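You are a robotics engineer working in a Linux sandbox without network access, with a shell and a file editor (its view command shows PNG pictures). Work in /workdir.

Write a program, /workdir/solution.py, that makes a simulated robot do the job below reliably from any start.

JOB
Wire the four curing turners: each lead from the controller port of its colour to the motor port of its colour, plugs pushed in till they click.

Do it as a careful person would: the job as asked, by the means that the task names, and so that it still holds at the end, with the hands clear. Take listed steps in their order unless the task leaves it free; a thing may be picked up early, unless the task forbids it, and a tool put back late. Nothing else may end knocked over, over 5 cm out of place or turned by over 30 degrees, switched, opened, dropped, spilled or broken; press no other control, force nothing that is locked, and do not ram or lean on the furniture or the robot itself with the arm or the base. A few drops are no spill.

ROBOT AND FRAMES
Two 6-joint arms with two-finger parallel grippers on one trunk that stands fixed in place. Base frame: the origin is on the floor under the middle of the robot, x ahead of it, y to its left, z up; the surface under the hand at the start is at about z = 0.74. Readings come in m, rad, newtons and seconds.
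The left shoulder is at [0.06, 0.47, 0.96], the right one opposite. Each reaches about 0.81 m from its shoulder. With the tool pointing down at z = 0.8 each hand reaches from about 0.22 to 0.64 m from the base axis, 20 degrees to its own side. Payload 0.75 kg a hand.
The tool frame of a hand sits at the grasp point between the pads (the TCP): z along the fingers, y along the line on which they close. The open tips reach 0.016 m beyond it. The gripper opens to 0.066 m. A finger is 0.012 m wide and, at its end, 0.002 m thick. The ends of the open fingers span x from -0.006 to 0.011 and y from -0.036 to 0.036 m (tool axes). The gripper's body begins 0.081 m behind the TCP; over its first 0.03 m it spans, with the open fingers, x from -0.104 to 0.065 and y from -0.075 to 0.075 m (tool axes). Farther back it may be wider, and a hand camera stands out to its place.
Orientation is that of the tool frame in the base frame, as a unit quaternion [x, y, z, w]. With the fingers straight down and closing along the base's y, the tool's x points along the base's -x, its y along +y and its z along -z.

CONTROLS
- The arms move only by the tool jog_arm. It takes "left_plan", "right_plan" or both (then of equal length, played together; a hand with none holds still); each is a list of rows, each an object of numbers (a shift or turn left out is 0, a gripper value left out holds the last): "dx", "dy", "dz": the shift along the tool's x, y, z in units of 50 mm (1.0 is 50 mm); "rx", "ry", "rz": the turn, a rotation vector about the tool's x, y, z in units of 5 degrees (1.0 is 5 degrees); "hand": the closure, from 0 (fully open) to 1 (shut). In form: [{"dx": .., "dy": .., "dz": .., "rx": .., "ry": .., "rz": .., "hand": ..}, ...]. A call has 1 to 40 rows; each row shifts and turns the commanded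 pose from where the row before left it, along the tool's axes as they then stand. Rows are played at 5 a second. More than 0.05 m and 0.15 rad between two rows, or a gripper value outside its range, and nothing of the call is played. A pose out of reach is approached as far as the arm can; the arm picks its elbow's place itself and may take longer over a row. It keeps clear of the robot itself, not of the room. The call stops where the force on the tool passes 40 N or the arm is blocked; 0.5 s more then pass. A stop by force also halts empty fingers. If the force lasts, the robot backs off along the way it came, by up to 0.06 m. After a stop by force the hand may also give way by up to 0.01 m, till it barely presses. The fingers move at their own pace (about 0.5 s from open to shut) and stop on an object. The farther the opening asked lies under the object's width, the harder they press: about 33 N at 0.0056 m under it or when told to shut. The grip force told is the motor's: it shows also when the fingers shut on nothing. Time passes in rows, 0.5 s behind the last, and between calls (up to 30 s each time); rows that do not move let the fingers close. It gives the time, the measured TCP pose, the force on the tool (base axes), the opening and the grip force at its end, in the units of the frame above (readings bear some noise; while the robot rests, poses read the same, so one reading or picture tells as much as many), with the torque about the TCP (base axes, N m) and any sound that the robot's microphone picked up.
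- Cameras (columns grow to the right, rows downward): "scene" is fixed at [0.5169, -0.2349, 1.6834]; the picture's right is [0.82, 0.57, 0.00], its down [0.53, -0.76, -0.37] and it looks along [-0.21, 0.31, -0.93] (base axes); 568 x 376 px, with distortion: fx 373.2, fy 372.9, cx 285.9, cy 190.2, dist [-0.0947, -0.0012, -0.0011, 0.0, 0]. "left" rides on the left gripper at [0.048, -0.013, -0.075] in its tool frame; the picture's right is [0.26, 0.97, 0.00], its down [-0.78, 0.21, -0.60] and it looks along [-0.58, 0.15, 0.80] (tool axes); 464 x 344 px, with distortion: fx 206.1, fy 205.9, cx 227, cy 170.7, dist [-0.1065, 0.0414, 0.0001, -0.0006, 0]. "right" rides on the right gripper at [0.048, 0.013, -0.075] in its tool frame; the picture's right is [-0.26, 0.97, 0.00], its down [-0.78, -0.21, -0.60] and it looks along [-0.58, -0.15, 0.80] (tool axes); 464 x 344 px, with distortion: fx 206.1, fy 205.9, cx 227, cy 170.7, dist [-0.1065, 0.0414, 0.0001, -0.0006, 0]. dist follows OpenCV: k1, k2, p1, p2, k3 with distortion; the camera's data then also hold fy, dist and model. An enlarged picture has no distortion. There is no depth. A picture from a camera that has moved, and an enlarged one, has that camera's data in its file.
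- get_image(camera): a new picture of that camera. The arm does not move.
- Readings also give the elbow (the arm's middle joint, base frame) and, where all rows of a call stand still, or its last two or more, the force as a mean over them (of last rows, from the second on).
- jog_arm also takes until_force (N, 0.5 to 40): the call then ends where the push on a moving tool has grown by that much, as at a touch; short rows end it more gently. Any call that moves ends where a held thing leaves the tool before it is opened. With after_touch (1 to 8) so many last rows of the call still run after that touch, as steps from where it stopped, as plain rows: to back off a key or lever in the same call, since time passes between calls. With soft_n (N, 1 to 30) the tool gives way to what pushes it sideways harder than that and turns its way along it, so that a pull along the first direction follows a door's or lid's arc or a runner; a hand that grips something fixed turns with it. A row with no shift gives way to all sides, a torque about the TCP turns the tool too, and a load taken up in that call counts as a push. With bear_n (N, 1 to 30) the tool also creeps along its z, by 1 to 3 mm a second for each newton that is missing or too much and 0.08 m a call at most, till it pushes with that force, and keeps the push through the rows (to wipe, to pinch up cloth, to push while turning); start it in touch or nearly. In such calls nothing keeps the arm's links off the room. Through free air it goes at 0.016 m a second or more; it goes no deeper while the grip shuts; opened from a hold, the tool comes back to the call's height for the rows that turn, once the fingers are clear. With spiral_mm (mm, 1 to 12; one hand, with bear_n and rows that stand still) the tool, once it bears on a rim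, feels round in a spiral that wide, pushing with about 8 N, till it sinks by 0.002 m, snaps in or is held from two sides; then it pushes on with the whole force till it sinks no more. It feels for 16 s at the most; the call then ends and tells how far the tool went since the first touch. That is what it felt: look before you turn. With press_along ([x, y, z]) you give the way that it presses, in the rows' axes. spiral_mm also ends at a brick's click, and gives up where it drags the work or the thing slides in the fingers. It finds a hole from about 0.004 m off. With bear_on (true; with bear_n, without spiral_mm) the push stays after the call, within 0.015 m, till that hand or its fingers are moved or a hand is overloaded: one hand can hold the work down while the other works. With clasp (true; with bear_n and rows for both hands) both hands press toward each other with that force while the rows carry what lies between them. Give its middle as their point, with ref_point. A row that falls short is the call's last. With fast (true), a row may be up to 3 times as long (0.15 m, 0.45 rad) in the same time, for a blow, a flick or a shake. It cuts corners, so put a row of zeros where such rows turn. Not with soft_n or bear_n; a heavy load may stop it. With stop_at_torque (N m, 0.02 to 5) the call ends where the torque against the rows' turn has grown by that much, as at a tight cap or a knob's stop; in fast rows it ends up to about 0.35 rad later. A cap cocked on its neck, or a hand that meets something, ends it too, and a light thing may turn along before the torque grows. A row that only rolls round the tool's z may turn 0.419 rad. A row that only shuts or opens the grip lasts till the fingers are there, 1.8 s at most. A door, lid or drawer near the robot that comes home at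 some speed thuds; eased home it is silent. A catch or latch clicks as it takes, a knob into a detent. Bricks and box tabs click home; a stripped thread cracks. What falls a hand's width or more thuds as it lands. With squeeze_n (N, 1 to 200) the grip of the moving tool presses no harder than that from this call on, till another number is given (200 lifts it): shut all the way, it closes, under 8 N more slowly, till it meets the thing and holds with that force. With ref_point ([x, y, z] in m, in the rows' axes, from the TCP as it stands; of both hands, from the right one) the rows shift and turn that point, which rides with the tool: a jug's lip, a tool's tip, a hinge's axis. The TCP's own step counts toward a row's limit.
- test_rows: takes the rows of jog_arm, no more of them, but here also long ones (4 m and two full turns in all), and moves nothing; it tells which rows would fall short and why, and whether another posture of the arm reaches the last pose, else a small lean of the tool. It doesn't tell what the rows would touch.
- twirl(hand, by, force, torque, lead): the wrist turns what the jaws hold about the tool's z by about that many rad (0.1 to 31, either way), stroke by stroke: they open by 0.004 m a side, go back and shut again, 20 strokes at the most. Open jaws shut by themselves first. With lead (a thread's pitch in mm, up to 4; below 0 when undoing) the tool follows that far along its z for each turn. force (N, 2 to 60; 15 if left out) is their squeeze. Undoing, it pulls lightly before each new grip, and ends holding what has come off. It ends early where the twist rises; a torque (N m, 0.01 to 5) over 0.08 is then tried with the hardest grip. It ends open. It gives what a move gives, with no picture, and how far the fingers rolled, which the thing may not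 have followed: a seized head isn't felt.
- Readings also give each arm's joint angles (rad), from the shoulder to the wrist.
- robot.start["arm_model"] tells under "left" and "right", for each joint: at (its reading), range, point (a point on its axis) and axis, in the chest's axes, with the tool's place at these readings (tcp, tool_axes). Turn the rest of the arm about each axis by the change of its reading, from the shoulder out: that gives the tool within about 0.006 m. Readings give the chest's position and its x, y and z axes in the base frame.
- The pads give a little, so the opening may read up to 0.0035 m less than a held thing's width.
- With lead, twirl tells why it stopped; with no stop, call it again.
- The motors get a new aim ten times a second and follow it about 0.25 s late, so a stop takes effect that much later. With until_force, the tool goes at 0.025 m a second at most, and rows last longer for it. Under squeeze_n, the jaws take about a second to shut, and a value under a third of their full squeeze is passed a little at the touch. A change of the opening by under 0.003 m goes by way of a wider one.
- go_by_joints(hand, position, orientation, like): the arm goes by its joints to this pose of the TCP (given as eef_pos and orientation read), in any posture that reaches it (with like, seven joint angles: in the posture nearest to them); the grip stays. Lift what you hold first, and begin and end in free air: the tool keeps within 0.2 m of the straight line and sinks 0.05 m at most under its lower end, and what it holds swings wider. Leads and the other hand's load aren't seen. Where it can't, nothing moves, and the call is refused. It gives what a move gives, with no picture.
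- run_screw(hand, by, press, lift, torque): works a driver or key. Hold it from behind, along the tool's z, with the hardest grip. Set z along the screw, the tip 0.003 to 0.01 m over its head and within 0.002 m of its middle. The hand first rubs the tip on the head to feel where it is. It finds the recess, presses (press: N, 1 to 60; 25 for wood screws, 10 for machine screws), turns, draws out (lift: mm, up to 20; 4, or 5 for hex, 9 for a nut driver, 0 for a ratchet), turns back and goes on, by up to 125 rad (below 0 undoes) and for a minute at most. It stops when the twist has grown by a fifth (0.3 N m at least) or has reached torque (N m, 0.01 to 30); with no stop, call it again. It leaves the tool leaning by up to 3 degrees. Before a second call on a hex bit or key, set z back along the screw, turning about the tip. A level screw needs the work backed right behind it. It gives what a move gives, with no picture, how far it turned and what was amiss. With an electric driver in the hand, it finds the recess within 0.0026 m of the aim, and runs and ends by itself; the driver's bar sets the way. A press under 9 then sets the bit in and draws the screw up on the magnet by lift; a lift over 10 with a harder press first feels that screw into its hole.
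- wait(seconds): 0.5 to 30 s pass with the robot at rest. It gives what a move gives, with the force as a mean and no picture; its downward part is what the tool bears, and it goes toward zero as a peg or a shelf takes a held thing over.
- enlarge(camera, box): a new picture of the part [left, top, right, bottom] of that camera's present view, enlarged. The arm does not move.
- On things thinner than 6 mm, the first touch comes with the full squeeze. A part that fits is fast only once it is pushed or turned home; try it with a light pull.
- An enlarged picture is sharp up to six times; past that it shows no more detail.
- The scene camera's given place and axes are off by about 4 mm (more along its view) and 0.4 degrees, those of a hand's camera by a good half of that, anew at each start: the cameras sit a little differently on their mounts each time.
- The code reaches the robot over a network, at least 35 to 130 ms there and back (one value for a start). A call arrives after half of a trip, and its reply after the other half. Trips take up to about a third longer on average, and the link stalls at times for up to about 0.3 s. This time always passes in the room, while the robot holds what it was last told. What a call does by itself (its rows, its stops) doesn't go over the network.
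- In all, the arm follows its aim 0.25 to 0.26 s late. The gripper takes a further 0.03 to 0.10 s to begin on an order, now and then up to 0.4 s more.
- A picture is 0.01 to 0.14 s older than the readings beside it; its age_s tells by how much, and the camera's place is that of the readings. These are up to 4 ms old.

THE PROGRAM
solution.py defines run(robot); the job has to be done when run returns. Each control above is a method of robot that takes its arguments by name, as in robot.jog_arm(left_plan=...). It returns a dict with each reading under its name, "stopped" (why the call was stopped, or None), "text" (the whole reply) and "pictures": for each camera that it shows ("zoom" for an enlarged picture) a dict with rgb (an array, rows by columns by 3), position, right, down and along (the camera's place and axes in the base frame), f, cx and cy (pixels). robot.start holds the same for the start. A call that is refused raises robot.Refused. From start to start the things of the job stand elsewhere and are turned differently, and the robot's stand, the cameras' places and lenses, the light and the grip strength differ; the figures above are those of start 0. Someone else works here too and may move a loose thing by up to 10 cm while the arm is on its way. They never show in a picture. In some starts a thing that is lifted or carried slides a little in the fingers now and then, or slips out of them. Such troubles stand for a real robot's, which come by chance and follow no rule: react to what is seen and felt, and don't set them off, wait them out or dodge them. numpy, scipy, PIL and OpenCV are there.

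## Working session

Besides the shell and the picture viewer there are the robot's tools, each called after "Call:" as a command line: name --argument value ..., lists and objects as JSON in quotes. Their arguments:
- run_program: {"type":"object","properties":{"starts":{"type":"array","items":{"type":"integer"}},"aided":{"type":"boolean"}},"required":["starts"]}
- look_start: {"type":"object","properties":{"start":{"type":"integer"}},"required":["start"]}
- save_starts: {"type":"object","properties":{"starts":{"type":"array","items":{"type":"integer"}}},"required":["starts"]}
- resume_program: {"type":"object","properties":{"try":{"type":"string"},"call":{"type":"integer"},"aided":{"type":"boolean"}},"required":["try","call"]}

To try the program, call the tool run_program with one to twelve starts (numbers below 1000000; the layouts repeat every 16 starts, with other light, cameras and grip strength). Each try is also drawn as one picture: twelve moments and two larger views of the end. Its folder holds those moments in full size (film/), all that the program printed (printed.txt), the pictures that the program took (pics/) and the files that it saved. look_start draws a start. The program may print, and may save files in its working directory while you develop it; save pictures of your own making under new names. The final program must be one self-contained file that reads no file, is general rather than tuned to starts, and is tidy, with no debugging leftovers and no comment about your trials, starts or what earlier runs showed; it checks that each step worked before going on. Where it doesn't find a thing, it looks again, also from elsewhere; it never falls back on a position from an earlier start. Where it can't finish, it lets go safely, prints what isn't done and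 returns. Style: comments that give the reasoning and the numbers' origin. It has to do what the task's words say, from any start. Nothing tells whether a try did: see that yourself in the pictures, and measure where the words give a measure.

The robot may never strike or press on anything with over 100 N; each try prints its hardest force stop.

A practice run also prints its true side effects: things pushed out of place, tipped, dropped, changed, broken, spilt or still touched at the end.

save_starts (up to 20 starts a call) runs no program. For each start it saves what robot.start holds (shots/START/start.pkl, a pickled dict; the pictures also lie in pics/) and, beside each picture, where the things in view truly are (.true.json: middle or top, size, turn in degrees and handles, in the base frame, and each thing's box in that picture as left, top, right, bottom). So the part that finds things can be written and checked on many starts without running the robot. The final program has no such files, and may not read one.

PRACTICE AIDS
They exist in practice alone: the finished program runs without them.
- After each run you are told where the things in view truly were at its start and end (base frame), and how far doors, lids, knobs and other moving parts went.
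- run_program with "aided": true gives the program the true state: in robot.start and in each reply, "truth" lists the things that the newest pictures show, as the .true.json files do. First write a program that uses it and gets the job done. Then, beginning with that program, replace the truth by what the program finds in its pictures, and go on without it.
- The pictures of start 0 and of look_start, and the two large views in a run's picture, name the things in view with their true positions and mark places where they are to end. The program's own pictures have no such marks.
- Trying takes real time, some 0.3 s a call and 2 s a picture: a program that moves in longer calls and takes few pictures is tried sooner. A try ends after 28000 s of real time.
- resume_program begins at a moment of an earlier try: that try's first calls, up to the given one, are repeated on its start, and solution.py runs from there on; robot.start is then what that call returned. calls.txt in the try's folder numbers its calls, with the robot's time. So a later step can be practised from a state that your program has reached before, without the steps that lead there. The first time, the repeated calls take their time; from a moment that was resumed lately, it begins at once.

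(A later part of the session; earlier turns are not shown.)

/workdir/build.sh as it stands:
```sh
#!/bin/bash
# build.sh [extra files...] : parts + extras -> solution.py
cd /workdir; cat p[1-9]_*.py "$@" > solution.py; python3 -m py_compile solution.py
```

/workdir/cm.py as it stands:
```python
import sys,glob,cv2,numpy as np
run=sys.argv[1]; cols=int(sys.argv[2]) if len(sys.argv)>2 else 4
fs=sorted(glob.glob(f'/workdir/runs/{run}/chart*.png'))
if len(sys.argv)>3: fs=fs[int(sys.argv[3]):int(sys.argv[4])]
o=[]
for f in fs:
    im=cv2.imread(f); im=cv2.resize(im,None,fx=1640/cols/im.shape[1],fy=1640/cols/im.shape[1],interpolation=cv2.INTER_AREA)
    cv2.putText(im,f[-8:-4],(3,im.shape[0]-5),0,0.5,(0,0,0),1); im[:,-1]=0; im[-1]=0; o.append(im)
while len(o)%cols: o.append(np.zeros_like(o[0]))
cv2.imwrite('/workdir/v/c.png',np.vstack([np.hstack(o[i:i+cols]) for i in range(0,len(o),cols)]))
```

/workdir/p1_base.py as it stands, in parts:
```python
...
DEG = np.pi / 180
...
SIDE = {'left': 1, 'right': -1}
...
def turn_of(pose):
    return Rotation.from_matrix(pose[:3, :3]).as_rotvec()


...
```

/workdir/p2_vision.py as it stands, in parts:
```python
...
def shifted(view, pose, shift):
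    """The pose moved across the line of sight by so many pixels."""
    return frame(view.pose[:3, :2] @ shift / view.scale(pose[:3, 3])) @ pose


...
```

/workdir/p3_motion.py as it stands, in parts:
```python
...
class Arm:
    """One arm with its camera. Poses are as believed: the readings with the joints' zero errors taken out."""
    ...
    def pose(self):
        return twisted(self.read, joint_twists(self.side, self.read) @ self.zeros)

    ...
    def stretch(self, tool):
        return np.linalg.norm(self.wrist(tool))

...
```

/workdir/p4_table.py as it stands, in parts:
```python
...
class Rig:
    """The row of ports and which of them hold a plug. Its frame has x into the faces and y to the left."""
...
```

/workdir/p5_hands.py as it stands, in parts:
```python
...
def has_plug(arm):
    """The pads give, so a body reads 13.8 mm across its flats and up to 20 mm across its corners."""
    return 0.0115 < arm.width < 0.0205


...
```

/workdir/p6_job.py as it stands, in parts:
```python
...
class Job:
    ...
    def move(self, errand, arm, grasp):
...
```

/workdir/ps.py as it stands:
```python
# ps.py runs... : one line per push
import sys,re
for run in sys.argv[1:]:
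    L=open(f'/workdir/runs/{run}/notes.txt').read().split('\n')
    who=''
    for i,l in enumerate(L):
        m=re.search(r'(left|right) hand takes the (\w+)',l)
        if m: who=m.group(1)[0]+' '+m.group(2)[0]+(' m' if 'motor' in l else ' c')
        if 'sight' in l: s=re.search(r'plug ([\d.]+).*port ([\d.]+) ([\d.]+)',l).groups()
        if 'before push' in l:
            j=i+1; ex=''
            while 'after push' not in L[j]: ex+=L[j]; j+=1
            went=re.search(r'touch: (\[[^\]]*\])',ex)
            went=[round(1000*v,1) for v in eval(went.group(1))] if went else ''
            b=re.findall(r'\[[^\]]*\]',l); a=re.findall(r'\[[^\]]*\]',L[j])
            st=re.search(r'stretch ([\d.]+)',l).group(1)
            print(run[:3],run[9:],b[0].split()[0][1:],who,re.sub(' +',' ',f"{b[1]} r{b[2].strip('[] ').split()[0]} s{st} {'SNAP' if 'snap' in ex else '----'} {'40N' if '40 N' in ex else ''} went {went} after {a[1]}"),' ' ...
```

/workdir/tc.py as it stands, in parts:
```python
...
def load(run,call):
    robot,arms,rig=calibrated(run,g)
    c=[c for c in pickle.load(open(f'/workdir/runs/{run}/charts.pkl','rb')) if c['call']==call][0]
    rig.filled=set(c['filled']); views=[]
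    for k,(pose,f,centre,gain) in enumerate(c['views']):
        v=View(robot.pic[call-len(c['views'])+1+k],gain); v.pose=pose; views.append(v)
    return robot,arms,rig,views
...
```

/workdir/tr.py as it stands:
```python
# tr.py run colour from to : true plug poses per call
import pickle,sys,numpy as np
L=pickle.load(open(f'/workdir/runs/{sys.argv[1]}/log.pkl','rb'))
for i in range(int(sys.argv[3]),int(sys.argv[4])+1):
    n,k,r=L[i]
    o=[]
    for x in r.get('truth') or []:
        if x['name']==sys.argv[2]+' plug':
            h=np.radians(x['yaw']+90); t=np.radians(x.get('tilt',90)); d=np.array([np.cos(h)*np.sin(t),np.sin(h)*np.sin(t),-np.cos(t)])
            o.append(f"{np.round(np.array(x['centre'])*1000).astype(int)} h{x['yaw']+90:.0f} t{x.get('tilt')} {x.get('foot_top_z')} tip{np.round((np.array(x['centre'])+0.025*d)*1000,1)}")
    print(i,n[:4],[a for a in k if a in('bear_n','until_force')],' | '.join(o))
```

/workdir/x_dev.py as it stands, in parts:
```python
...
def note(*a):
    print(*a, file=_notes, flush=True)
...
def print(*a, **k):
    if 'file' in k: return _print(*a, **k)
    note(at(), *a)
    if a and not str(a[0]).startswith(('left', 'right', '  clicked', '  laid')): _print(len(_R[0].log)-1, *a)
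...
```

```bash
cd /workdir && python3 cm.py 015_start4 3 4 10 && python3 tr.py 015_start4 green 160 202 | cut -c1-200
```

```text
160 jog_ [] [357 198 747] h72 t90 [0.74, 0.755] tip[364.7 221.8 747. ] | [410 150 748] h78 t91 [0.74, 0.756] tip[415.2 174.4 748.4]
161 enla [] [357 198 747] h72 t90 [0.74, 0.755] tip[364.7 221.8 747. ] | [410 150 748] h78 t91 [0.74, 0.756] tip[415.2 174.4 748.4]
162 jog_ [] [357 198 747] h71 t90 [0.74, 0.755] tip[365.1 221.6 747. ] | [408 153 860] h78 t92 [0.851, 0.868] tip[413.2 177.4 860.9]
163 jog_ [] [303  95 750] h88 t89 [0.74, 0.76] tip[303.9 120.  749.6] | [312 -95 883] h-50 t90 [0.875, 0.89] tip[ 328.1 -114.2  883. ]
164 jog_ [] [304  89 747] h87 t90 [0.74, 0.755] tip[305.3 114.  747. ] | [ 315 -101  777] h-50 t90 [0.77, 0.785] tip[ 331.1 -120.2  777. ]
165 jog_ [] [304  89 747] h87 t90 [0.74, 0.755] tip[305.3 114.  747. ] | [315 -96 762] h-50 t90 [0.755, 0.77] tip[ 331.1 -115.2  762. ]
166 jog_ ['until_force'] [304  89 747] h87 t90 [0.74, 0.755] tip[305.3 114.  747. ] | [315 -97 748] h-50 t90 [0.74, 0.755] tip[ 331.1 -116.2  748. ]
167 jog_ [] [304  89 747] h87 t90 [0.74, 0.755] tip[305.3 114.  747. ] | [315 -94 751] h-44 t88 [0.74, 0.762] tip[ 333.  -111.4  750.1]
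168 jog_ [] [304  89 747] h87 t90 [0.74, 0.755] tip[305.3 114.  747. ] | [315 -94 751] h-44 t88 [0.74, 0.762] tip[ 333.  -111.4  750.1]
169 jog_ [] [304  89 747] h87 t90 [0.74, 0.755] tip[305.3 114.  747. ] | [315 -94 751] h-44 t88 [0.74, 0.762] tip[ 333.  -111.4  750.1]
170 enla [] [304  89 747] h87 t90 [0.74, 0.755] tip[305.3 114.  747. ] | [315 -94 751] h-44 t88 [0.74, 0.762] tip[ 333.  -111.4  750.1]
171 enla [] [304  89 747] h87 t90 [0.74, 0.755] tip[305.3 114.  747. ] | [315 -94 751] h-44 t88 [0.74, 0.762] tip[ 333.  -111.4  750.1]
172 enla [] [304  89 747] h87 t90 [0.74, 0.755] tip[305.3 114.  747. ] | [315 -94 751] h-44 t88 [0.74, 0.762] tip[ 333.  -111.4  750.1]
173 jog_ [] [304  89 747] h87 t90 [0.74, 0.755] tip[305.3 114.  747. ] | [315 -94 751] h-44 t88 [0.74, 0.762] tip[ 333.  -111.4  750.1]
174 enla [] [304  89 747] h87 t90 [0.74, 0.755] tip[305.3 114.  747. ] | [315 -94 751] h-44 t88 [0.74, 0.762] tip[ 333.  -111.4  750.1]
175 jog_ [] [304  89 747] h87 t90 [0.74, 0.755] tip[305.3 114.  747. ] | [315 -94 751] h-44 t88 [0.74, 0.762] tip[ 333.  -111.4  750.1]
176 jog_ [] [304  89 747] h87 t90 [0.74, 0.755] tip[305.3 114.  747. ] | [315 -94 751] h-44 t88 [0.74, 0.762] tip[ 333.  -111.4  750.1]
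177 jog_ [] [304  89 747] h87 t90 [0.74, 0.755] tip[305.3 114.  747. ] | [315 -94 751] h-44 t88 [0.74, 0.762] tip[ 333.  -111.4  750.1]
178 jog_ ['until_force'] [304  89 747] h87 t90 [0.74, 0.755] tip[305.3 114.  747. ] | [315 -94 751] h-44 t88 [0.74, 0.762] tip[ 333.  -111.4  750.1]
179 jog_ [] [304  89 747] h87 t90 [0.74, 0.755] tip[305.3 114.  747. ] | [315 -94 751] h-44 t88 [0.74, 0.762] tip[ 333.  -111.4  750.1]
180 jog_ [] [304  89 747] h87 t90 [0.74, 0.755] tip[305.3 114.  747. ] | [314 -95 751] h-45 t88 [0.74, 0.762] tip[ 331.7 -112.7  750.1]
181 enla [] [304  89 747] h87 t90 [0.74, 0.755] tip[305.3 114.  747. ] | [314 -95 751] h-45 t88 [0.74, 0.762] tip[ 331.7 -112.7  750.1]
182 jog_ [] [290  77 750] h92 t90 [0.74, 0.76] tip[289.1 102.  750. ] | [313 -98 864] h-44 t89 [0.853, 0.875] tip[ 331.  -115.4  863.6]
183 jog_ [] [269  21 748] h196 t86 [0.739, 0.758] tip[245.   14.1 746.3] | [ 444 -167  882] h0 t90 [0.871, 0.892] tip[ 469. -167.  882.]
184 jog_ [] [266  21 749] h191 t85 [0.739, 0.758] tip[241.6  16.2 746.8] | [ 450 -166  784] h1 t90 [0.774, 0.795] tip[ 475.  -165.6  784. ]
185 jog_ [] [266  20 749] h191 t86 [0.739, 0.758] tip[241.5  15.2 747.3] | [ 457 -175  773] h-1 t89 [0.762, 0.784] tip[ 482.  -175.4  772.6]
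186 enla [] [266  20 749] h191 t86 [0.739, 0.758] tip[241.5  15.2 747.3] | [ 457 -175  773] h-1 t89 [0.762, 0.784] tip[ 482.  -175.4  772.6]
187 jog_ [] [266  20 749] h191 t86 [0.739, 0.758] tip[241.5  15.2 747.3] | [ 472 -170  779] h0 t90 [0.768, 0.789] tip[ 497. -170.  779.]
188 enla [] [266  20 749] h191 t86 [0.739, 0.758] tip[241.5  15.2 747.3] | [ 472 -170  779] h0 t90 [0.768, 0.789] tip[ 497. -170.  779.]
189 jog_ [] [264  19 749] h191 t85 [0.739, 0.758] tip[239.6  14.2 746.8] | [ 484 -169  781] h-1 t89 [0.77, 0.792] tip[ 509.  -169.4  780.6]
190 enla [] [264  19 749] h191 t85 [0.739, 0.758] tip[239.6  14.2 746.8] | [ 484 -169  781] h-1 t89 [0.77, 0.792] tip[ 509.  -169.4  780.6]
191 jog_ [] [264  19 749] h191 t85 [0.739, 0.758] tip[239.6  14.2 746.8] | [ 488 -170  779] h-1 t89 [0.768, 0.79] tip[ 513.  -170.4  778.6]
192 jog_ [] [264  19 749] h191 t85 [0.739, 0.758] tip[239.6  14.2 746.8] | [ 492 -169  780] h-1 t89 [0.769, 0.791] tip[ 517.  -169.4  779.6]
193 jog_ [] [260  11 748] h196 t87 [0.739, 0.757] tip[236.    4.1 746.7] | [ 493 -170  780] h-1 t89 [0.769, 0.791] tip[ 518.  -170.4  779.6]
194 jog_ ['bear_n'] [211 -80 717] h261 t42 [0.693, 0.741] tip[208.4 -96.5 698.4] | [ 505 -170  780] h0 t91 [0.769, 0.791] tip[ 530.  -170.   780.4]
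195 jog_ [] [211 -80 717] h261 t42 [0.693, 0.741] tip[208.4 -96.5 698.4] | [ 505 -170  780] h0 t90 [0.769, 0.791] tip[ 530. -170.  780.]
196 jog_ [] [211 -80 717] h261 t42 [0.693, 0.741] tip[208.4 -96.5 698.4] | [ 505 -170  780] h0 t90 [0.769, 0.791] tip[ 530. -170.  780.]
197 jog_ [] [211 -80 717] h261 t42 [0.693, 0.741] tip[208.4 -96.5 698.4] | [ 505 -170  780] h0 t90 [0.769, 0.791] tip[ 530. -170.  780.]
198 enla [] [211 -80 717] h261 t42 [0.693, 0.741] tip[208.4 -96.5 698.4] | [ 505 -170  780] h0 t90 [0.769, 0.791] tip[ 530. -170.  780.]
199 enla [] [211 -80 717] h261 t42 [0.693, 0.741] tip[208.4 -96.5 698.4] | [ 505 -170  780] h0 t90 [0.769, 0.791] tip[ 530. -170.  780.]
200 enla [] [211 -80 717] h261 t42 [0.693, 0.741] tip[208.4 -96.5 698.4] | [ 505 -170  780] h0 t90 [0.769, 0.791] tip[ 530. -170.  780.]
201 jog_ [] [211 -80 717] h261 t42 [0.693, 0.741] tip[208.4 -96.5 698.4] | [ 505 -170  780] h0 t90 [0.769, 0.791] tip[ 530. -170.  780.]
202 enla [] [211 -80 717] h261 t42 [0.693, 0.741] tip[208.4 -96.5 698.4] | [ 505 -170  780] h0 t90 [0.769, 0.791] tip[ 530. -170.  780.]
```

View /workdir/v/c.png

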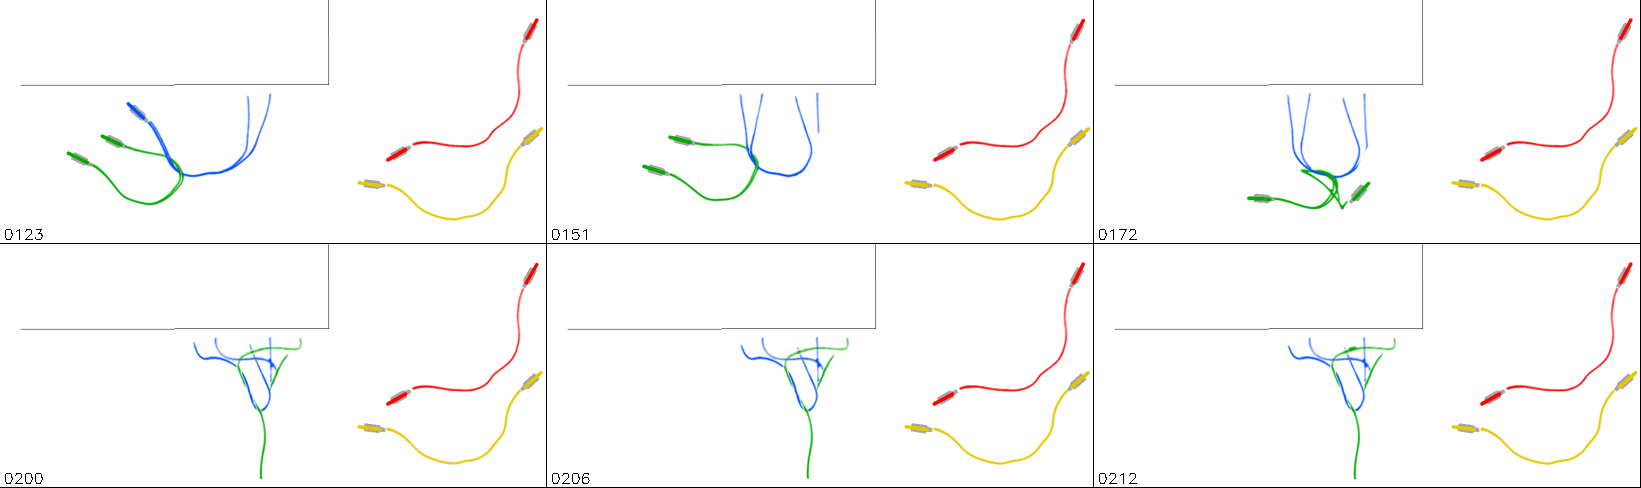

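View /workdir/runs/015_start4/film.png

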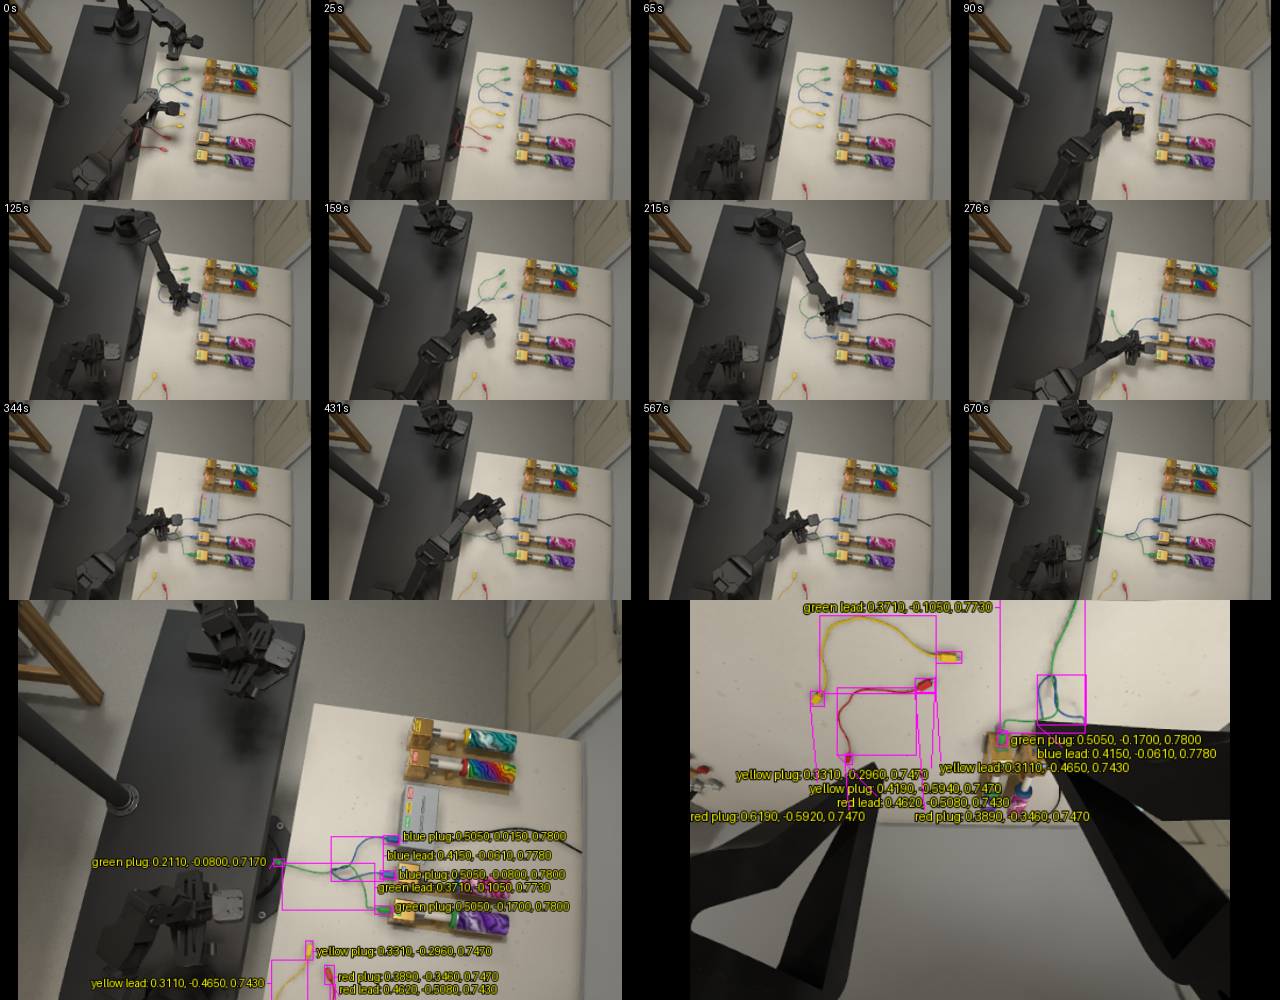

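```bash
cd /workdir && python3 ps.py 015_start15 | cut -c1-150 | head -30; python3 ps.py 015_start11 015_start2 015_start8 015_start13 015_start6| grep -v "SNAP  went" | cut -c1-150
```

```text
015 15 85 r b m [-2.9 0.4 -0.6] r-0. s0.489 SNAP went [7.0, 0.3, 0.3] after [ 9.8 0.3 -0.5] 1.00 0.77 0.80
015 15 114 l b c [-2.6 0.3 -0.4] r-24. s0.556 ---- went [5.5, -1.0, -2.1] after [ 6.8 -3. -4.2] 0.91 0.50 0.54
015 15 173 r b c [-2.5 0.8 -0.7] r9. s0.528 ---- went [3.9, 2.0, 3.8] after [ 3. 10.6 -1.6] 0.96 0.61 0.72
015 15 218 r b c [-3.9 0.4 0.4] r9. s0.536 ---- went [6.1, 1.2, -6.7] after [ 8.4 2.2 -7.7] 0.98 0.66 0.61
015 15 229 r b c [-4.3 0. -0.6] r10. s0.555 ---- 40N went [6.2, 1.9, -7.7] after [ 9.4 2.9 -10.7] 0.98 0.70 0.69
015 15 278 r b c [-3.7 0.7 -0.5] r9. s0.541 SNAP 40N went [7.7, -0.3, 3.4] after [ 9.7 0.3 -0.2] 0.90 0.68 0.61
015 15 306 r g m [-3.7 -0.5 0.4] r-0. s0.432 SNAP went [6.8, 0.3, -1.1] after [10.7 -0.1 -1.6] 1.00 0.70 0.77
015 15 334 r g c [-2.2 -0.6 -0.6] r18. s0.539 ---- went [7.1, 2.1, -7.1] after [ 9.6 3.3 -8.6] 1.00 0.57 0.61
015 15 346 r g c [-2. -0.5 0.2] r18. s0.558 ---- 40N went [7.3, 2.5, -7.3] after [ 10.2 3.6 -10. ] 0.98 0.61 0.53
015 15 383 r g c [-2.4 0.3 1.4] r18. s0.534 ---- 40N went [9.8, 2.0, -6.9] after [13.1 2.5 -8.4] 0.95 0.57 0.66
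015 15 434 r g c [-2.3 -1.3 -0.5] r24. s0.535 ---- 40N went [9.7, 3.8, -8.0] after [ 12.8 4.9 -11.3] 1.00 0.50 0.60
015 15 480 r g c [-3.6 -1. -0.3] r24. s0.533 ---- went [8.2, 4.4, -9.7] after [ 10.7 5.9 -12.2] 0.94 0.50 0.57
015 15 492 r g c [-1.6 -0.6 -0.1] r22. s0.572 ---- 40N went [-1.1, 0.1, -0.2] after [ 0.9 0.5 -1.1] 0.98 0.61 0.50
015 15 504 r g c [-3. 0.3 0.6] r24. s0.56 ---- 40N went [-1.6, 0.0, -0.8] after [ 1.3 1.6 -4.2] 0.98 0.61 0.57
015 15 549 r g c [-3.2 -0.6 -0.3] r18. s0.529 ---- 40N went [5.7, 1.8, -5.2] after [ 8.8 2.9 -8.2] 0.95 0.57 0.80
015 15 560 r g c [-3. -0.3 0.1] r16. s0.558 ---- went [9.5, 3.6, -11.0] after [ 11.9 5.2 -13.7] 0.94 0.66 0.56
015 15 609 r g c [-3.8 0.5 -0.9] r24. s0.537 ---- 40N went [9.6, 4.8, -10.1] after [ 12.3 6.5 -14.4] 0.98 0.55 0.55
015 15 649 r g c [-3.5 0.9 -0.2] r18. s0.537 ---- went [7.4, 4.1, -9.4] after [ 9.2 6.6 -11.5] 0.98 0.59 0.65
015 15 686 r g c [-5.5 0.6 -0.3] r21. s0.535 ---- 40N went [5.7, 1.5, -4.5] after [ 8.1 3.4 -7.9] 0.98 0.52 0.59
015 15 697 r g c [-2.6 -0.7 0.1] r22. s0.572 ---- 40N went [-1.0, 0.2, 0.3] after [ 0.8 0.5 -1.3] 0.98 0.57 0.44
015 15 709 r g c [-2.6 0.5 0.6] r25. s0.555 ---- 40N went [1.5, 0.7, -1.2] after [ 4.3 1.4 -3.3] 0.94 0.50 0.54
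015 15 710 r g c [ 4.3 1.4 -3.3] r24. s0.569 ---- 40N went after [ 2.9 1.9 -4.4] 0.94 0.50 0.54
015 15 746 r g c [-2.1 0.5 0.5] r21. s0.532 ---- went [2.5, 1.1, 4.1] after [ 1.8 10.3 -0.4] 0.98 0.57 0.62
015 15 757 r g c [-4.7 0.3 -0. ] r19. s0.547 ---- 40N went [6.9, 1.9, -5.0] after [ 9.3 2.4 -6.8] 1.00 0.66 0.53
015 15 769 r g c [-2.7 -0.7 -1.6] r21. s0.566 ---- 40N went [-1.3, 0.3, 0.2] after [ 0.7 0.6 -1.9] 1.00 0.59 0.50
015 15 829 r g c [-2.9 0.2 0.1] r18. s0.534 ---- 40N went [11.2, 3.3, -11.3] after [ 14.5 4.8 -14.4] 0.98 0.57 0.64
015 15 840 r g c [-2.2 0.2 -0.4] r16. s0.584 ---- 40N went [-1.2, 0.0, -0.5] after [ 2.5 1.4 -3.1] 1.00 0.61 0.43
015 15 885 r g c [-2.9 -0.6 0.1] r24. s0.533 ---- 40N went [7.0, 2.1, -5.0] after [ 9.6 3. -7.2] 0.98 0.55 0.56
015 15 897 r g c [-1.4 -1.1 0.3] r22. s0.557 ---- 40N went [2.8, 1.1, -2.0] after [ 5.3 1.9 -3.9] 1.00 0.59 0.51
015 15 935 r g c [-2.6 0.7 0.3] r18. s0.544 ---- went [8.0, 1.3, -9.0] after [ 9.2 4.1 -11.6] 0.96 0.61 0.56
015 11 120 r b m [-4.1 0.4 -0.4] r0. s0.522 SNAP went [6.9, 0.0, 0.1] after [10.2 0.3 -1.1] 0.96 0.75 0.74
015 11 169 r b c [-4.6 0.8 0.1] r21. s0.539 ---- 40N went [8.1, 1.3, -4.9] after [ 8.8 2.9 -7.5] 0.88 0.52 0.71
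015 11 181 r b c [-3.7 -0.7 0.3] r21. s0.551 ---- 40N went [6.0, 1.9, -5.1] after [ 7.2 3.2 -8.1] 0.85 0.61 0.66
015 11 218 l b c [-2.7 -0.8 0.4] r-15. s0.53 SNAP went [6.9, 0.1, 0.1] after [10. -0.1 -0.2] 0.98 0.59 0.63
015 11 266 r g m [-4. -0.1 0.6] r-0. s0.455 SNAP went [6.2, 0.1, 0.3] after [ 9. 0.3 -0.8] 0.94 0.73 0.75
015 11 382 r g c [-1.9 0.1 0.2] r24. s0.567 ---- 40N went [8.0, 3.9, -9.4] after [ 10.3 5.3 -10.8] 0.94 0.55 0.69
015 11 419 r g c [-4.2 0.6 0. ] r24. s0.56 ---- 40N went [8.9, 4.2, -10.4] after [ 10.3 6. -12.6] 0.85 0.50 0.82
015 11 457 l g c [-3. -0.5 0.5] r-3. s0.543 SNAP went [6.7, -0.3, 0.0] after [10.1 -1. -1.3] 1.00 0.70 0.51
015 11 508 l y m [-1.2 0.8 0.1] r0. s0.385 SNAP went [6.4, -0.1, 0.1] after [10.4 -0.5 -0.3] 0.98 0.70 0.76
015 11 535 l y c [-3.8 -0.4 0.5] r-0. s0.51 SNAP went [6.8, 0.0, 0.3] after [ 9.6 -1.1 -0.4] 0.91 0.70 0.51
015 11 583 l r m [-4.7 -0.3 0.1] r-0. s0.418 SNAP went [6.9, -0.1, 0.5] after [10.6 0.2 -0.9] 0.98 0.73 0.75
015 11 611 l r c [-4.9 0.4 -0.3] r-0. s0.475 SNAP went [6.3, -0.1, 0.5] after [ 9.8 0.1 -0.2] 0.98 0.70 0.56
015 2 85 l b m [-2.4 0.8 0.1] r-24. s0.564 ---- 40N went [5.8, -2.8, -6.4] after [ 9.5 -4. -8.9] 0.91 0.55 0.73
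015 2 124 r b m [-2.2 -0.6 -0.1] r0. s0.492 SNAP went [7.1, -0.1, -0.9] after [ 9.5 0.8 -2.6] 0.96 0.70 0.78
015 2 152 l b c [-3.6 -0.1 -0.2] r-3. s0.538 SNAP went [7.2, 0.0, -0.3] after [ 9.7 -0.3 -1. ] 0.93 0.68 0.39
015 2 201 r g m [-2.4 1.1 -1.2] r0. s0.425 SNAP went [10.6, -2.3, 4.4] after [10.2 -0.2 0.3] 0.96 0.73 0.75
015 2 250 l g c [-3.3 -0.2 -0.3] r0. s0.512 SNAP went [6.8, 0.1, 0.4] after [ 8.8 -0.1 -0.5] 1.00 0.75 0.38
015 2 298 l y m [-2.5 0.2 -0.2] r-0. s0.341 SNAP went [6.2, -0.2, -0.8] after [10.6 -0.2 -1.5] 0.98 0.64 0.75
015 2 327 l y c [-2.9 0.6 0.2] r-0. s0.496 SNAP went [6.4, 0.1, -0.5] after [10.5 -1.2 -1. ] 0.89 0.73 0.42
015 2 374 l r m [-3.6 -0.4 -0.4] r-0. s0.384 SNAP went [6.6, -0.3, 0.0] after [10.6 -0.1 -0.9] 0.93 0.73 0.75
015 2 401 l r c [-3.3 -0.2 -0.1] r-0. s0.449 SNAP went [7.0, -0.3, -0.5] after [ 9.9 -0.7 -1.3] 0.89 0.75 0.50
015 8 85 r b m [-4. 0.5 0.3] r-0. s0.493 SNAP went [6.1, 0.1, 0.4] after [ 9.7 0.5 -0.3] 0.96 0.77 0.71
015 8 153 r b c [-3.5 0.6 0. ] r6. s0.549 SNAP 40N went [6.8, 0.6, -1.6] after [ 8.4 2.2 -2.5] 0.94 0.64 0.56
015 8 202 r g m [-2. 0. -0.3] r0. s0.447 SNAP went [6.1, 0.3, 0.6] after [ 9.3 0.8 -0.8] 0.98 0.73 0.84
015 8 231 r g c [-2.4 -0.1 -0. ] r21. s0.537 SNAP 40N went [7.3, 0.5, -1.0] after [ 9.4 1.9 -1.6] 0.91 0.50 0.64
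015 8 280 l y m [-4.7 -0.5 -0.5] r-0. s0.396 SNAP went [6.2, 0.0, 0.3] after [10.5 0.7 -1.2] 0.91 0.77 0.80
015 8 308 l y c [-2.3 1. -0.3] r0. s0.542 SNAP 40N went [6.8, -0.7, -0.1] after [ 9.8 -0.6 -1.7] 0.80 0.73 0.56
015 8 357 l r m [-5.1 -0.6 -0.2] r0. s0.446 SNAP went [6.3, -0.2, 0.5] after [ 9.8 0.2 -0.5] 1.00 0.73 0.76
015 8 385 l r c [-2.9 -0.3 0.5] r0. s0.511 SNAP went [6.9, 0.0, 0.0] after [ 9.1 -0.3 -0.8] 0.89 0.73 0.53
015 13 155 r b m [-2. -1.3 0.1] r0. s0.523 SNAP went [6.8, -0.1, 0.4] after [10. 0. -0.1] 1.00 0.68 0.75
015 13 184 l b c [-3.9 0.1 -0.5] r-18. s0.543 SNAP 40N went [6.6, -0.2, 0.2] after [ 9.6 -0.2 -0.9] 0.98 0.66 0.60
015 13 232 r g m [-2.1 0.7 -0.2] r-0. s0.466 SNAP went [6.1, 0.2, 0.6] after [10.1 -0.1 -0.4] 1.00 0.68 0.77
015 13 284 l g c [-3.2 -1.3 -0.6] r-9. s0.53 SNAP 40N went [6.9, 0.0, 0.3] after [ 9.4 0.3 -0.3] 0.98 0.59 0.59
015 13 335 l y m [-2.7 -0.5 -1.3] r0. s0.399 SNAP went [5.7, 0.0, 0.3] after [10.9 0.4 -1.4] 0.98 0.70 0.78
015 13 364 l y c [-2.4 0.7 -1.7] r-0. s0.533 SNAP went [6.4, 0.0, 0.1] after [ 8.7 -0.5 -0.1] 0.96 0.77 0.50
015 13 414 l r m [-2.6 0. -0.5] r0. s0.431 SNAP went [5.8, -0.2, 0.3] after [10.3 0.3 -0.5] 1.00 0.70 0.83
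015 13 443 l r c [-3.5 0.4 -1. ] r-0. s0.495 SNAP went [6.4, -0.1, 0.5] after [ 8.9 0.1 -0.3] 1.00 0.66 0.44
015 6 85 r b m [-4.3 0.6 -0.2] r-0. s0.389 SNAP went [5.8, 0.3, 0.5] after [ 9.6 0.1 -0.4] 0.94 0.73 0.76
015 6 112 r b c [-3.9 -0.6 0. ] r-0. s0.449 SNAP went [7.0, 0.2, 0.1] after [ 9.6 0.3 -1.2] 0.93 0.70 0.37
015 6 155 r g m [-3.7 0.7 -0.1] r-0. s0.342 SNAP went [6.2, 0.4, 0.7] after [ 9.2 -0. -0.3] 0.90 0.73 1.13
015 6 183 r g c [-1.3 -0. 0.2] r0. s0.484 SNAP went [6.9, 0.1, 0.6] after [ 8.8 0.2 -0.8] 0.87 0.73 0.34
015 6 254 l y m [-2.7 0.5 -0.8] r0. s0.426 SNAP went [6.7, 0.2, 0.2] after [10.4 -0.1 0.4] 0.96 0.66 0.80
015 6 282 r y c [-3.1 0.6 0.1] r0. s0.52 SNAP went [6.8, 0.1, 0.4] after [ 9.4 0.4 -0.7] 1.00 0.73 0.34
015 6 311 r r m [-2.5 0.5 -0.1] r24. s0.566 SNAP 40N went [7.2, 1.1, -1.2] after [ 9.4 2. -3.9] 1.00 0.59 0.73
015 6 339 r r c [-1.9 0.1 0.9] r3. s0.544 SNAP went [6.6, 0.0, 0.3] after [ 8.7 0.4 -0.5] 0.98 0.73 0.40
```

```bash
cd /workdir && grep -n "" runs/015_start15/notes.txt | sed -n 20,75p | cut -c1-210
```

```text
20:[64 p25] right hand takes the blue plug to the motor
21:    [66 p26] chart b -119,83,-0 h-24 1.00; b -144,22,-1 h-22 1.00
22:    [66 p26] grasp planned 0.9 cable 0.0 share 1.00 at 380,54,747 h-22 -> 0.8 cable 0.0 open 0.028 roll 12 at 372,52,746 h-22
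23:    [70 p26] feel_down above -1.2 off [ 0.2 -0.9]
24:    [73 p27] in hand [-1.7 -0.4 -0.2] pitch 2 fit True share 0.94 width 0.0139
25:    [74 p27] pick [-1.7 -0.4 -0.2] pitch 2 fit True width 0.0139
26:    [78 p28] sight plug 1.00 moved [ 0.5 -0.1 -0.5] -1 port 0.70 1.05 moved [-1.3 -1.6 -1.2] tip [-38.6  -0.4  -2.7] [-0. -0. -0.]
27:    [80 p29] sight plug 1.00 moved [ 0.2 -0.1 -0.2] -0 port 0.70 0.98 moved [ 0.  -0.1  0.2] tip [-21.3  -0.2  -1.3] [ 0.  0. -1.]
28:    [82 p30] sight plug 1.00 moved [-0.3  0.1  0.3] 1 port 0.77 0.80 moved [-0.4  0.  -0.2] tip [-11.4   2.3   0.1] [-0.  1. -0.]
29:    [85 p30] before push [-2.9  0.4 -0.6] [-0.  0.  0.] stretch 0.489 [-7.9 -6.8  2.2]
30:    [86] ['the right tool went since the first touch: [0.007, 0.0003, 0.0003]', 'heard: snap', 'stopped in row 3 (right hand): it sank and bears again, or is held from two sides; the commanded pose is now t'
31:    [86 p30] after push [ 9.8  0.3 -0.5] [-1.  2.  0.] [-1.5 -1.2  1.5] 0.0138
32:[88 p30]   clicked into the motor
33:    [92 p33] chart g -160,164,-1 h58 0.92; y -131,-357,-0 h69 0.91; g -124,76,-0 h58 1.00; b -76,66,-0 h53 1.00; r -115,-405,-1 h117 1.00; r 110,-665,-0 h-34 1.00; y -91,-666,-0 h-51 1.00
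34:[92 p33] left hand takes the blue plug to the controller
35:    [94 p34] chart g -164,162,-0 h62 0.65; g -132,73,2 h59 0.89; b -84,64,0 h53 1.00
36:    [94 p34] grasp planned 0.0 cable 0.0 share 1.00 at 442,95,747 h53 -> 0.0 cable 0.0 open 0.028 roll 0 at 432,90,748 h54
37:    [99 p34] feel_down above 1.4 off [2.1 5.4]
38:    [102 p35] in hand [-3.2  1.4 -0.2] pitch 1 fit True share 0.98 width 0.0141
39:    [103 p35] pick [-3.2  1.4 -0.2] pitch 1 fit True width 0.0141
40:    [107 p36] sight plug 1.00 moved [ 0.4 -0.  -0.2] -1 port 0.27 0.08 moved [ 0. -0.  0.] tip [-36.6   7.1  -6.3] [-24.  -0.   1.]
41:    [109 p37] sight plug 1.00 moved [ 0. -0.  0.] 1 port 0.50 0.57 moved [-1.2 -0.6 -1. ] tip [-23.   -0.5   0.5] [-24.   1.   0.]
42:    [111 p38] sight plug 0.91 moved [ 0.8  0.3 -0.8] -3 port 0.50 0.54 moved [ 0.  0. -0.] tip [-9.8 -0.8 -0.2] [-24.  -3.   0.]
43:    [114 p38] before push [-2.6  0.3 -0.4] [-24.   0.   0.] stretch 0.556 [-11.5  12.6   2.3]
44:    [115] ['the left tool went since the first touch: [0.0055, -0.001, -0.0021]', 'stopped in row 3 (left hand): it sank and bears again, or is held from two sides; the commanded pose is now th']
45:    [115 p38] after push [ 6.8 -3.  -4.2] [-23.   3.  -1.] [ 7.1 -8.3  2.4] 0.0142
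46:[115 p38]   no click from the blue plug
47:    [119 p39] sight plug 0.96 moved [-1.   0.   1.1] -9 port 0.57 0.69 moved [ 0.6  0.2 -0.4] tip [-40.4   1.6  14. ] [-24. -10.   2.]
48:[119 p39]   the blue plug is not lined up with its hole
49:    [124 p39] feel_down above 0.6 off [0.  0.9]
50:    [126 p39] laid down at -130,-20,0 h0
51:    [130 p42] chart g -170,124,-1 h69 0.96; g -98,65,-0 h53 0.99; b -108,-9,-1 h38 1.00; r -116,-405,-1 h117 1.00; r 108,-664,-0 h-34 1.00; y -131,-357,-0 h68 0.91; y -92,-665,-0 h-51 0.96
52:[130 p42] right hand takes the blue plug to the controller
53:    [132 p43] chart b -115,-9,-0 h38 1.00
54:    [132 p43] grasp planned 0.0 cable 0.0 share 1.00 at 411,20,746 h38 -> 0.0 cable 0.0 open 0.028 roll 0 at 401,17,747 h38
55:    [138 p43] feel_down above 7.3 off [-1.4 -1.8]
56:    [141 p44] in hand [ 0.5 -0.5 -6.5] pitch 4 fit False share 0.96 width 0.0141
57:    [142 p44] pick [ 0.5 -0.5 -6.5] pitch 4 fit False width 0.0141
58:    [146 p44] feel_down above -0.3 off [-1.1 -2.1]
59:    [148 p44] laid down at -130,-80,0 h0
60:    [152 p47] chart g -171,120,-0 h66 0.97; g -101,59,-0 h51 0.99; b -107,-76,-1 h-8 1.00; r -116,-405,-1 h117 1.00; r 109,-665,-0 h-34 1.00; y -131,-357,-0 h68 0.94; y -92,-666,-1 h-51 0.96
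61:[152 p47] right hand takes the blue plug to the controller
62:    [154 p48] chart b -113,-79,-2 h-6 1.00
63:    [154 p48] grasp planned 0.0 cable 0.0 share 1.00 at 413,-47,746 h-7 -> 0.0 cable 0.0 open 0.028 roll 0 at 403,-50,745 h-6
64:    [158 p48] feel_down above 0.1 off [-1.  -0.9]
65:    [161 p49] in hand [-0.5 -1.   0.5] pitch 1 fit True share 0.73 width 0.0141
66:    [162 p49] pick [-0.5 -1.   0.5] pitch 1 fit True width 0.0141
67:    [166 p50] sight plug 0.98 moved [-2.8  0.5  2.7] 5 port 0.64 0.63 moved [-0.8 -1.7 -1.2] tip [-41.   -1.6  -3.1] [ 9.  5. -0.]
68:    [168 p51] sight plug 0.98 moved [-0.  0.  0.] 0 port 0.68 0.55 moved [-0.3  0.1 -0.1] tip [-23.8   0.6  -1.5] [8. 1. 0.]
69:    [170 p52] sight plug 0.96 moved [ 0.1 -0.1 -0. ] -0 port 0.61 0.72 moved [-0.1 -0.1  0.1] tip [-10.4  -2.   -0.1] [ 9. -1. -0.]
70:    [173 p52] before push [-2.5  0.8 -0.7] [9. 0. 0.] stretch 0.528 [-8.2 -9.8  2.7]
71:    [174] ['the right tool went since the first touch: [0.0039, 0.002, 0.0038]', 'stopped in row 3 (right hand): the arm was blocked; the commanded pose is now the measured one']
72:    [174 p52] after push [ 3.  10.6 -1.6] [8. 5. 6.] [ 5.   5.3 -1. ] 0.014
73:[174 p52]   no click from the blue plug
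74:    [178 p53] sight plug 1.00 moved [-2.9 -0.1 -1.4] -10 port 0.70 0.59 moved [0.4 0.1 0. ] tip [-40.4  -0.8  12.7] [  3. -10.   0.]
75:[178 p53]   the blue plug is not lined up with its hole
```

```bash
cd /workdir && cat > /tmp/j.py <<'E'
import pickle,sys,numpy as np
np.set_printoptions(suppress=True,linewidth=220)
run,hand,col=sys.argv[1:4]
L=pickle.load(open(f'/workdir/runs/{run}/log.pkl','rb'))
for i in map(int,sys.argv[4:]):
  for j in (i-1,i,i+1):
    n,k,r=L[j]
    print(j,{a:b for a,b in k.items() if 'plan' not in a},np.round(np.array(r[hand+'_eef_pos'])*1000,1),np.round(r[hand+'_joint angles'],3),r[hand+'_force'],r[hand+'_moment'],'t',r['time'])
    for x in r.get('truth') or []:
        if x['name']==col+' plug' and abs(x['centre'][2]-.78)<.02: print('     ',np.round(np.array(x['centre'])*1000),x['yaw']+90,x['tilt'],x['foot_top_z'])
  print('\n'.join(l for l in L[i+1][2]['text'].split('\n') if l.startswith(('the','stopped','heard'))))
E
python3 /tmp/j.py 015_start15 right green 334 383; python3 /tmp/j.py 015_start15 left blue 114;  python3 /tmp/j.py 015_start11 right blue 169 ; python3 /tmp/j.py 015_start8 right green 231
```

```text
333 {} [482.8  12.2 790.9] [ 0.916  0.909  0.     1.143 -0.394  0.583  1.204] [-9.6, -11.5, 2.2] [0.09, -0.07, -0.03] t 481.4
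      [491.   7. 780.] 4.0 89 [0.77, 0.79]
      [ 505. -220.  780.] 0.0 91 [0.772, 0.788]
334 {} [484.5   9.8 790.6] [ 0.911  0.911  0.     1.138 -0.375  0.592  1.185] [-7.2, -10.2, 3.0] [0.11, 0.0, 0.08] t 482.3
      [493.   4. 780.] 5.0 88 [0.77, 0.79]
      [ 505. -220.  780.] 0.0 91 [0.772, 0.788]
335 {'bear_n': 14, 'press_along': [-0.8951200881932098, 0.024072396143085935, 0.44517473811629443], 'spiral_mm': 4} [497.3  12.3 784. ] [ 0.885  0.981  0.     1.    -0.26   0.688  1.037] [-3.1, -3.8, 1.0] [0.12, -0.01, 0.05] t 489.1
      [502.   7. 775.] -43.0 104 [0.759, 0.79]
      [ 505. -220.  780.] 0.0 91 [0.772, 0.788]
the right tool went since the first touch: [0.0071, 0.0021, -0.0071]
stopped in row 3 (right hand): it sank and bears again, or is held from two sides; the commanded pose is now the measured one
382 {} [485.5  10.7 791.3] [ 0.918  0.901  0.     1.175 -0.469  0.541  1.265] [-8.9, -10.8, 2.4] [0.08, -0.03, -0.08] t 550.0
      [492.   4. 781.] 0.0 89 [0.771, 0.791]
      [ 505. -220.  780.] 0.0 90 [0.772, 0.788]
383 {} [485.9  11.7 791.8] [ 0.918  0.901  0.     1.175 -0.469  0.536  1.264] [-2.0, -2.6, 2.5] [-0.11, 0.12, -0.1] t 550.8
      [492.   5. 782.] 0.0 89 [0.772, 0.792]
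      [ 505. -220.  780.] 0.0 90 [0.772, 0.788]
384 {'bear_n': 14, 'press_along': [-0.8696564095937813, 0.0028880916420328355, 0.49364905365970285], 'spiral_mm': 4} [502.5  12.5 783.3] [ 0.885  0.977  0.     1.028 -0.314  0.63   1.066] [7.5, 9.8, 0.5] [-0.14, 0.25, 0.01] t 557.0
      [502.   7. 774.] 0.0 107 [0.757, 0.79]
      [ 505. -220.  780.] 0.0 90 [0.772, 0.788]
the right tool went since the first touch: [0.0098, 0.002, -0.0069]
stopped in row 3 (right hand): the force on the tool passed its limit at 40 N (the readings are from after the stop); the commanded pose is now the measured one
113 {} [488.2 -30.7 793.4] [0.862 0.96  0.    1.018 0.01  0.621 0.984] [-11.8, 11.7, 2.9] [-0.03, -0.11, 0.01] t 171.2
      [490. -37. 781.] 0.0 88 [0.77, 0.792]
      [ 505. -130.  780.] 0.0 90 [0.772, 0.788]
114 {} [490.6 -28.3 792.1] [0.855 0.967 0.    1.009 0.017 0.63  0.979] [-11.5, 12.6, 2.3] [-0.1, -0.04, -0.03] t 172.2
      [492. -34. 780.] 0.0 87 [0.769, 0.791]
      [ 505. -130.  780.] 0.0 90 [0.772, 0.788]
115 {'bear_n': 14, 'press_along': [-0.9435544807709088, -0.01228419007638293, 0.33098948698003844], 'spiral_mm': 4} [500.5 -31.4 789.2] [0.838 1.035 0.    0.866 0.058 0.744 0.92 ] [7.1, -8.3, 2.4] [0.18, 0.12, 0.09] t 176.2
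      [501. -37. 778.] 1.0 96 [0.765, 0.79]
      [ 505. -130.  780.] 0.0 90 [0.772, 0.788]
the left tool went since the first touch: [0.0055, -0.001, -0.0021]
stopped in row 3 (left hand): it sank and bears again, or is held from two sides; the commanded pose is now the measured one
168 {} [482.    8.  794.6] [ 0.848  0.881  0.     1.171 -0.002  0.55   0.976] [-9.1, -9.3, 3.5] [0.04, 0.1, -0.07] t 244.8
      [488.  15. 779.] -1.0 90 [0.769, 0.789]
      [505. -80. 780.] 0.0 89 [0.772, 0.788]
169 {} [486.   9. 795.] [0.843 0.888 0.    1.155 0.003 0.552 0.955] [-10.0, -10.0, 2.7] [0.1, -0.06, -0.05] t 245.6
      [491.  16. 780.] 0.0 90 [0.77, 0.789]
      [505. -80. 780.] 0.0 89 [0.772, 0.788]
170 {'bear_n': 14, 'press_along': [-0.9355351041578922, -0.012003679225779596, 0.35302971627516655], 'spiral_mm': 4} [500.6  11.8 790.4] [0.808 0.988 0.    0.948 0.112 0.744 0.808] [8.6, 8.9, 1.2] [-0.16, 0.1, -0.03] t 255.5
      [503.  16. 776.] 1.0 100 [0.763, 0.79]
      [505. -80. 780.] 0.0 89 [0.772, 0.788]
the right tool went since the first touch: [0.0081, 0.0013, -0.0049]
stopped in row 3 (right hand): the force on the tool passed its limit at 40 N (the readings are from after the stop); the commanded pose is now the measured one
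230 {} [484.4   3.8 790. ] [ 0.862  0.894  0.     1.157 -0.124  0.576  0.986] [-8.5, -10.3, 3.5] [0.1, -0.05, 0.09] t 343.2
      [491.   6. 779.] 0.0 90 [0.769, 0.789]
      [ 505. -220.  780.] 0.0 91 [0.771, 0.788]
231 {} [486.4   2.2 789.9] [ 0.857  0.894  0.     1.157 -0.124  0.576  0.986] [-6.0, -5.0, 2.0] [-0.06, 0.01, 0.01] t 343.9
      [493.   5. 779.] 0.0 90 [0.769, 0.789]
      [ 505. -220.  780.] 0.0 91 [0.771, 0.788]
232 {'bear_n': 14, 'press_along': [-0.9313166767085758, 0.011795286275265288, 0.36401939358525737], 'spiral_mm': 4} [499.    3.5 789.6] [ 0.833  0.953  0.     1.023 -0.047  0.695  0.881] [1.0, -0.1, 1.3] [0.12, -0.04, 0.1] t 349.4
      [504.   6. 779.] -1.0 92 [0.769, 0.79]
      [ 505. -220.  780.] 0.0 91 [0.771, 0.788]
the right tool went since the first touch: [0.0073, 0.0005, -0.001]
heard: snap
stopped in row 3 (right hand): the force on the tool passed its limit at 40 N (the readings are from after the stop); the commanded pose is now the measured one
```

```bash
cd /workdir && cat > x_push.py <<'E'


# ======== experiment: pushes from a resumed moment
import pickle as _pk, glob as _gl
def resumed(robot, runs):
    """which run and call this moment is; arms calibrated as then"""
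    for run in runs:
        L = _pk.load(open(f'/workdir/runs/{run}/log.pkl', 'rb'))
        for i, (n, k, r) in enumerate(L):
            if abs(r.get('time', -1) - robot.start['time']) < 0.3 and np.allclose(r.get('left_eef_pos', 0), robot.start['left_eef_pos'], atol=0.002) and np.allclose(r.get('right_eef_pos', 0), robot.start['right_eef_pos'], atol=0.002):
                class R0: start = L[0][2]
                arms = {n: Arm(R0, n) for n in SIDE}
                ports, c = _pk.load(open(f'/workdir/runs/{run}/cal.pkl', 'rb'))
                for n, a in arms.items():
                    a.robot = robot; a.zeros, a.mount = c[n]; a.note(robot.start); a.clicks = 0
                return run, i, arms, Rig(ports), L
def show(tag, arm, r, p0):
    tcp = arm.pose[:3, 3]
    t = min((x for x in r['truth'] if x['name'].endswith('plug')), key=lambda x: np.linalg.norm(np.array(x['centre']) - tcp))
    print(tag, 'd', ((arm.pose - p0)[:3, 3] * 1000).round(1), 'turn', (turn_of(arm.pose @ np.linalg.inv(p0)) / DEG).round(1), 'F', arm.force, 'M', r[arm.name + '_moment'],
          'true', np.round(np.array(t['centre']) * 1000).astype(int), t['yaw'] + 90, t['tilt'], 'SNAP' if 'snap' in r['text'] else '', (r['stopped'] or '')[:30])
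def run(robot):
    np.set_printoptions(suppress=True, linewidth=220)
    run, i, arms, rig, L = resumed(robot, ['015_start2', '015_start11', '015_start15'])
    arm = next(a for a in arms.values() if has_plug(a)); p0 = arm.pose; out = [robot.start]
    print(run, i, arm.name, arm.stretch(p0))
    for k in range(16):
        r = arm.move(arm.shifted([0.004, 0, 0]), rest=2); show(4 * (k + 1), arm, r, p0); out.append(r)
        if arm.clicks or r['stopped']: break
    _pk.dump(out, open('exp.pkl', 'wb'))
E
./build.sh x_push.py
```

```text
(no output)
```

Call:
resume_program --try "015_start2" --call 85 --aided true

```text
start 2: the program crashed; ended at 125 s after 0 calls; force stops 0; side effects: curing blue lead b is still touched; picture: runs/016_start2/film.png
truly, at the start (base frame, m): green lead middle [0.302, 0.302, 0.743]; green plug middle [0.4, 0.348, 0.747], turned -82.0 degrees; green plug middle [0.409, 0.283, 0.747], turned -82.0 degrees; blue lead middle [0.282, 0.133, 0.743]; blue plug middle [0.389, 0.153, 0.747], turned -97.0 degrees; blue plug middle [0.381, 0.087, 0.747], turned -97.0 degrees; yellow lead middle [0.3, -0.073, 0.743]; yellow plug middle [0.379, -0.002, 0.747], turned -60.0 degrees; yellow plug middle [0.412, -0.059, 0.747], turned -60.0 degrees; red lead middle [0.249, -0.189, 0.743]; red plug middle [0.337, -0.125, 0.747], turned -72.0 degrees; red plug middle [0.358, -0.188, 0.747], turned -72.0 degrees
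truly, at the end (base frame, m): green lead middle [0.302, 0.302, 0.743]; green plug middle [0.4, 0.348, 0.747], turned -82.0 degrees; green plug middle [0.409, 0.283, 0.747], turned -82.0 degrees; blue lead middle [0.309, -0.038, 0.756]; blue plug middle [0.35, 0.091, 0.747], turned -35.0 degrees; blue plug middle [0.442, -0.076, 0.779], turned -90.0 degrees; yellow lead middle [0.269, -0.445, 0.743]; yellow plug middle [0.286, -0.276, 0.747], turned 1.0 degrees; yellow plug middle [0.374, -0.584, 0.747], turned -137.0 degrees; red lead middle [0.421, -0.489, 0.743]; red plug middle [0.358, -0.322, 0.747], turned 23.0 degrees; red plug middle [0.57, -0.588, 0.747], turned -125.0 degrees
Traceback (most recent call last):
  File "solution.py", line 1656, in run
    run, i, arms, rig, L = resumed(robot, ['015_start2', '015_start11', '015_start15'])
    ^^^^^^^^^^^^^^^^^^^^
TypeError: cannot unpack non-iterable NoneType object
```

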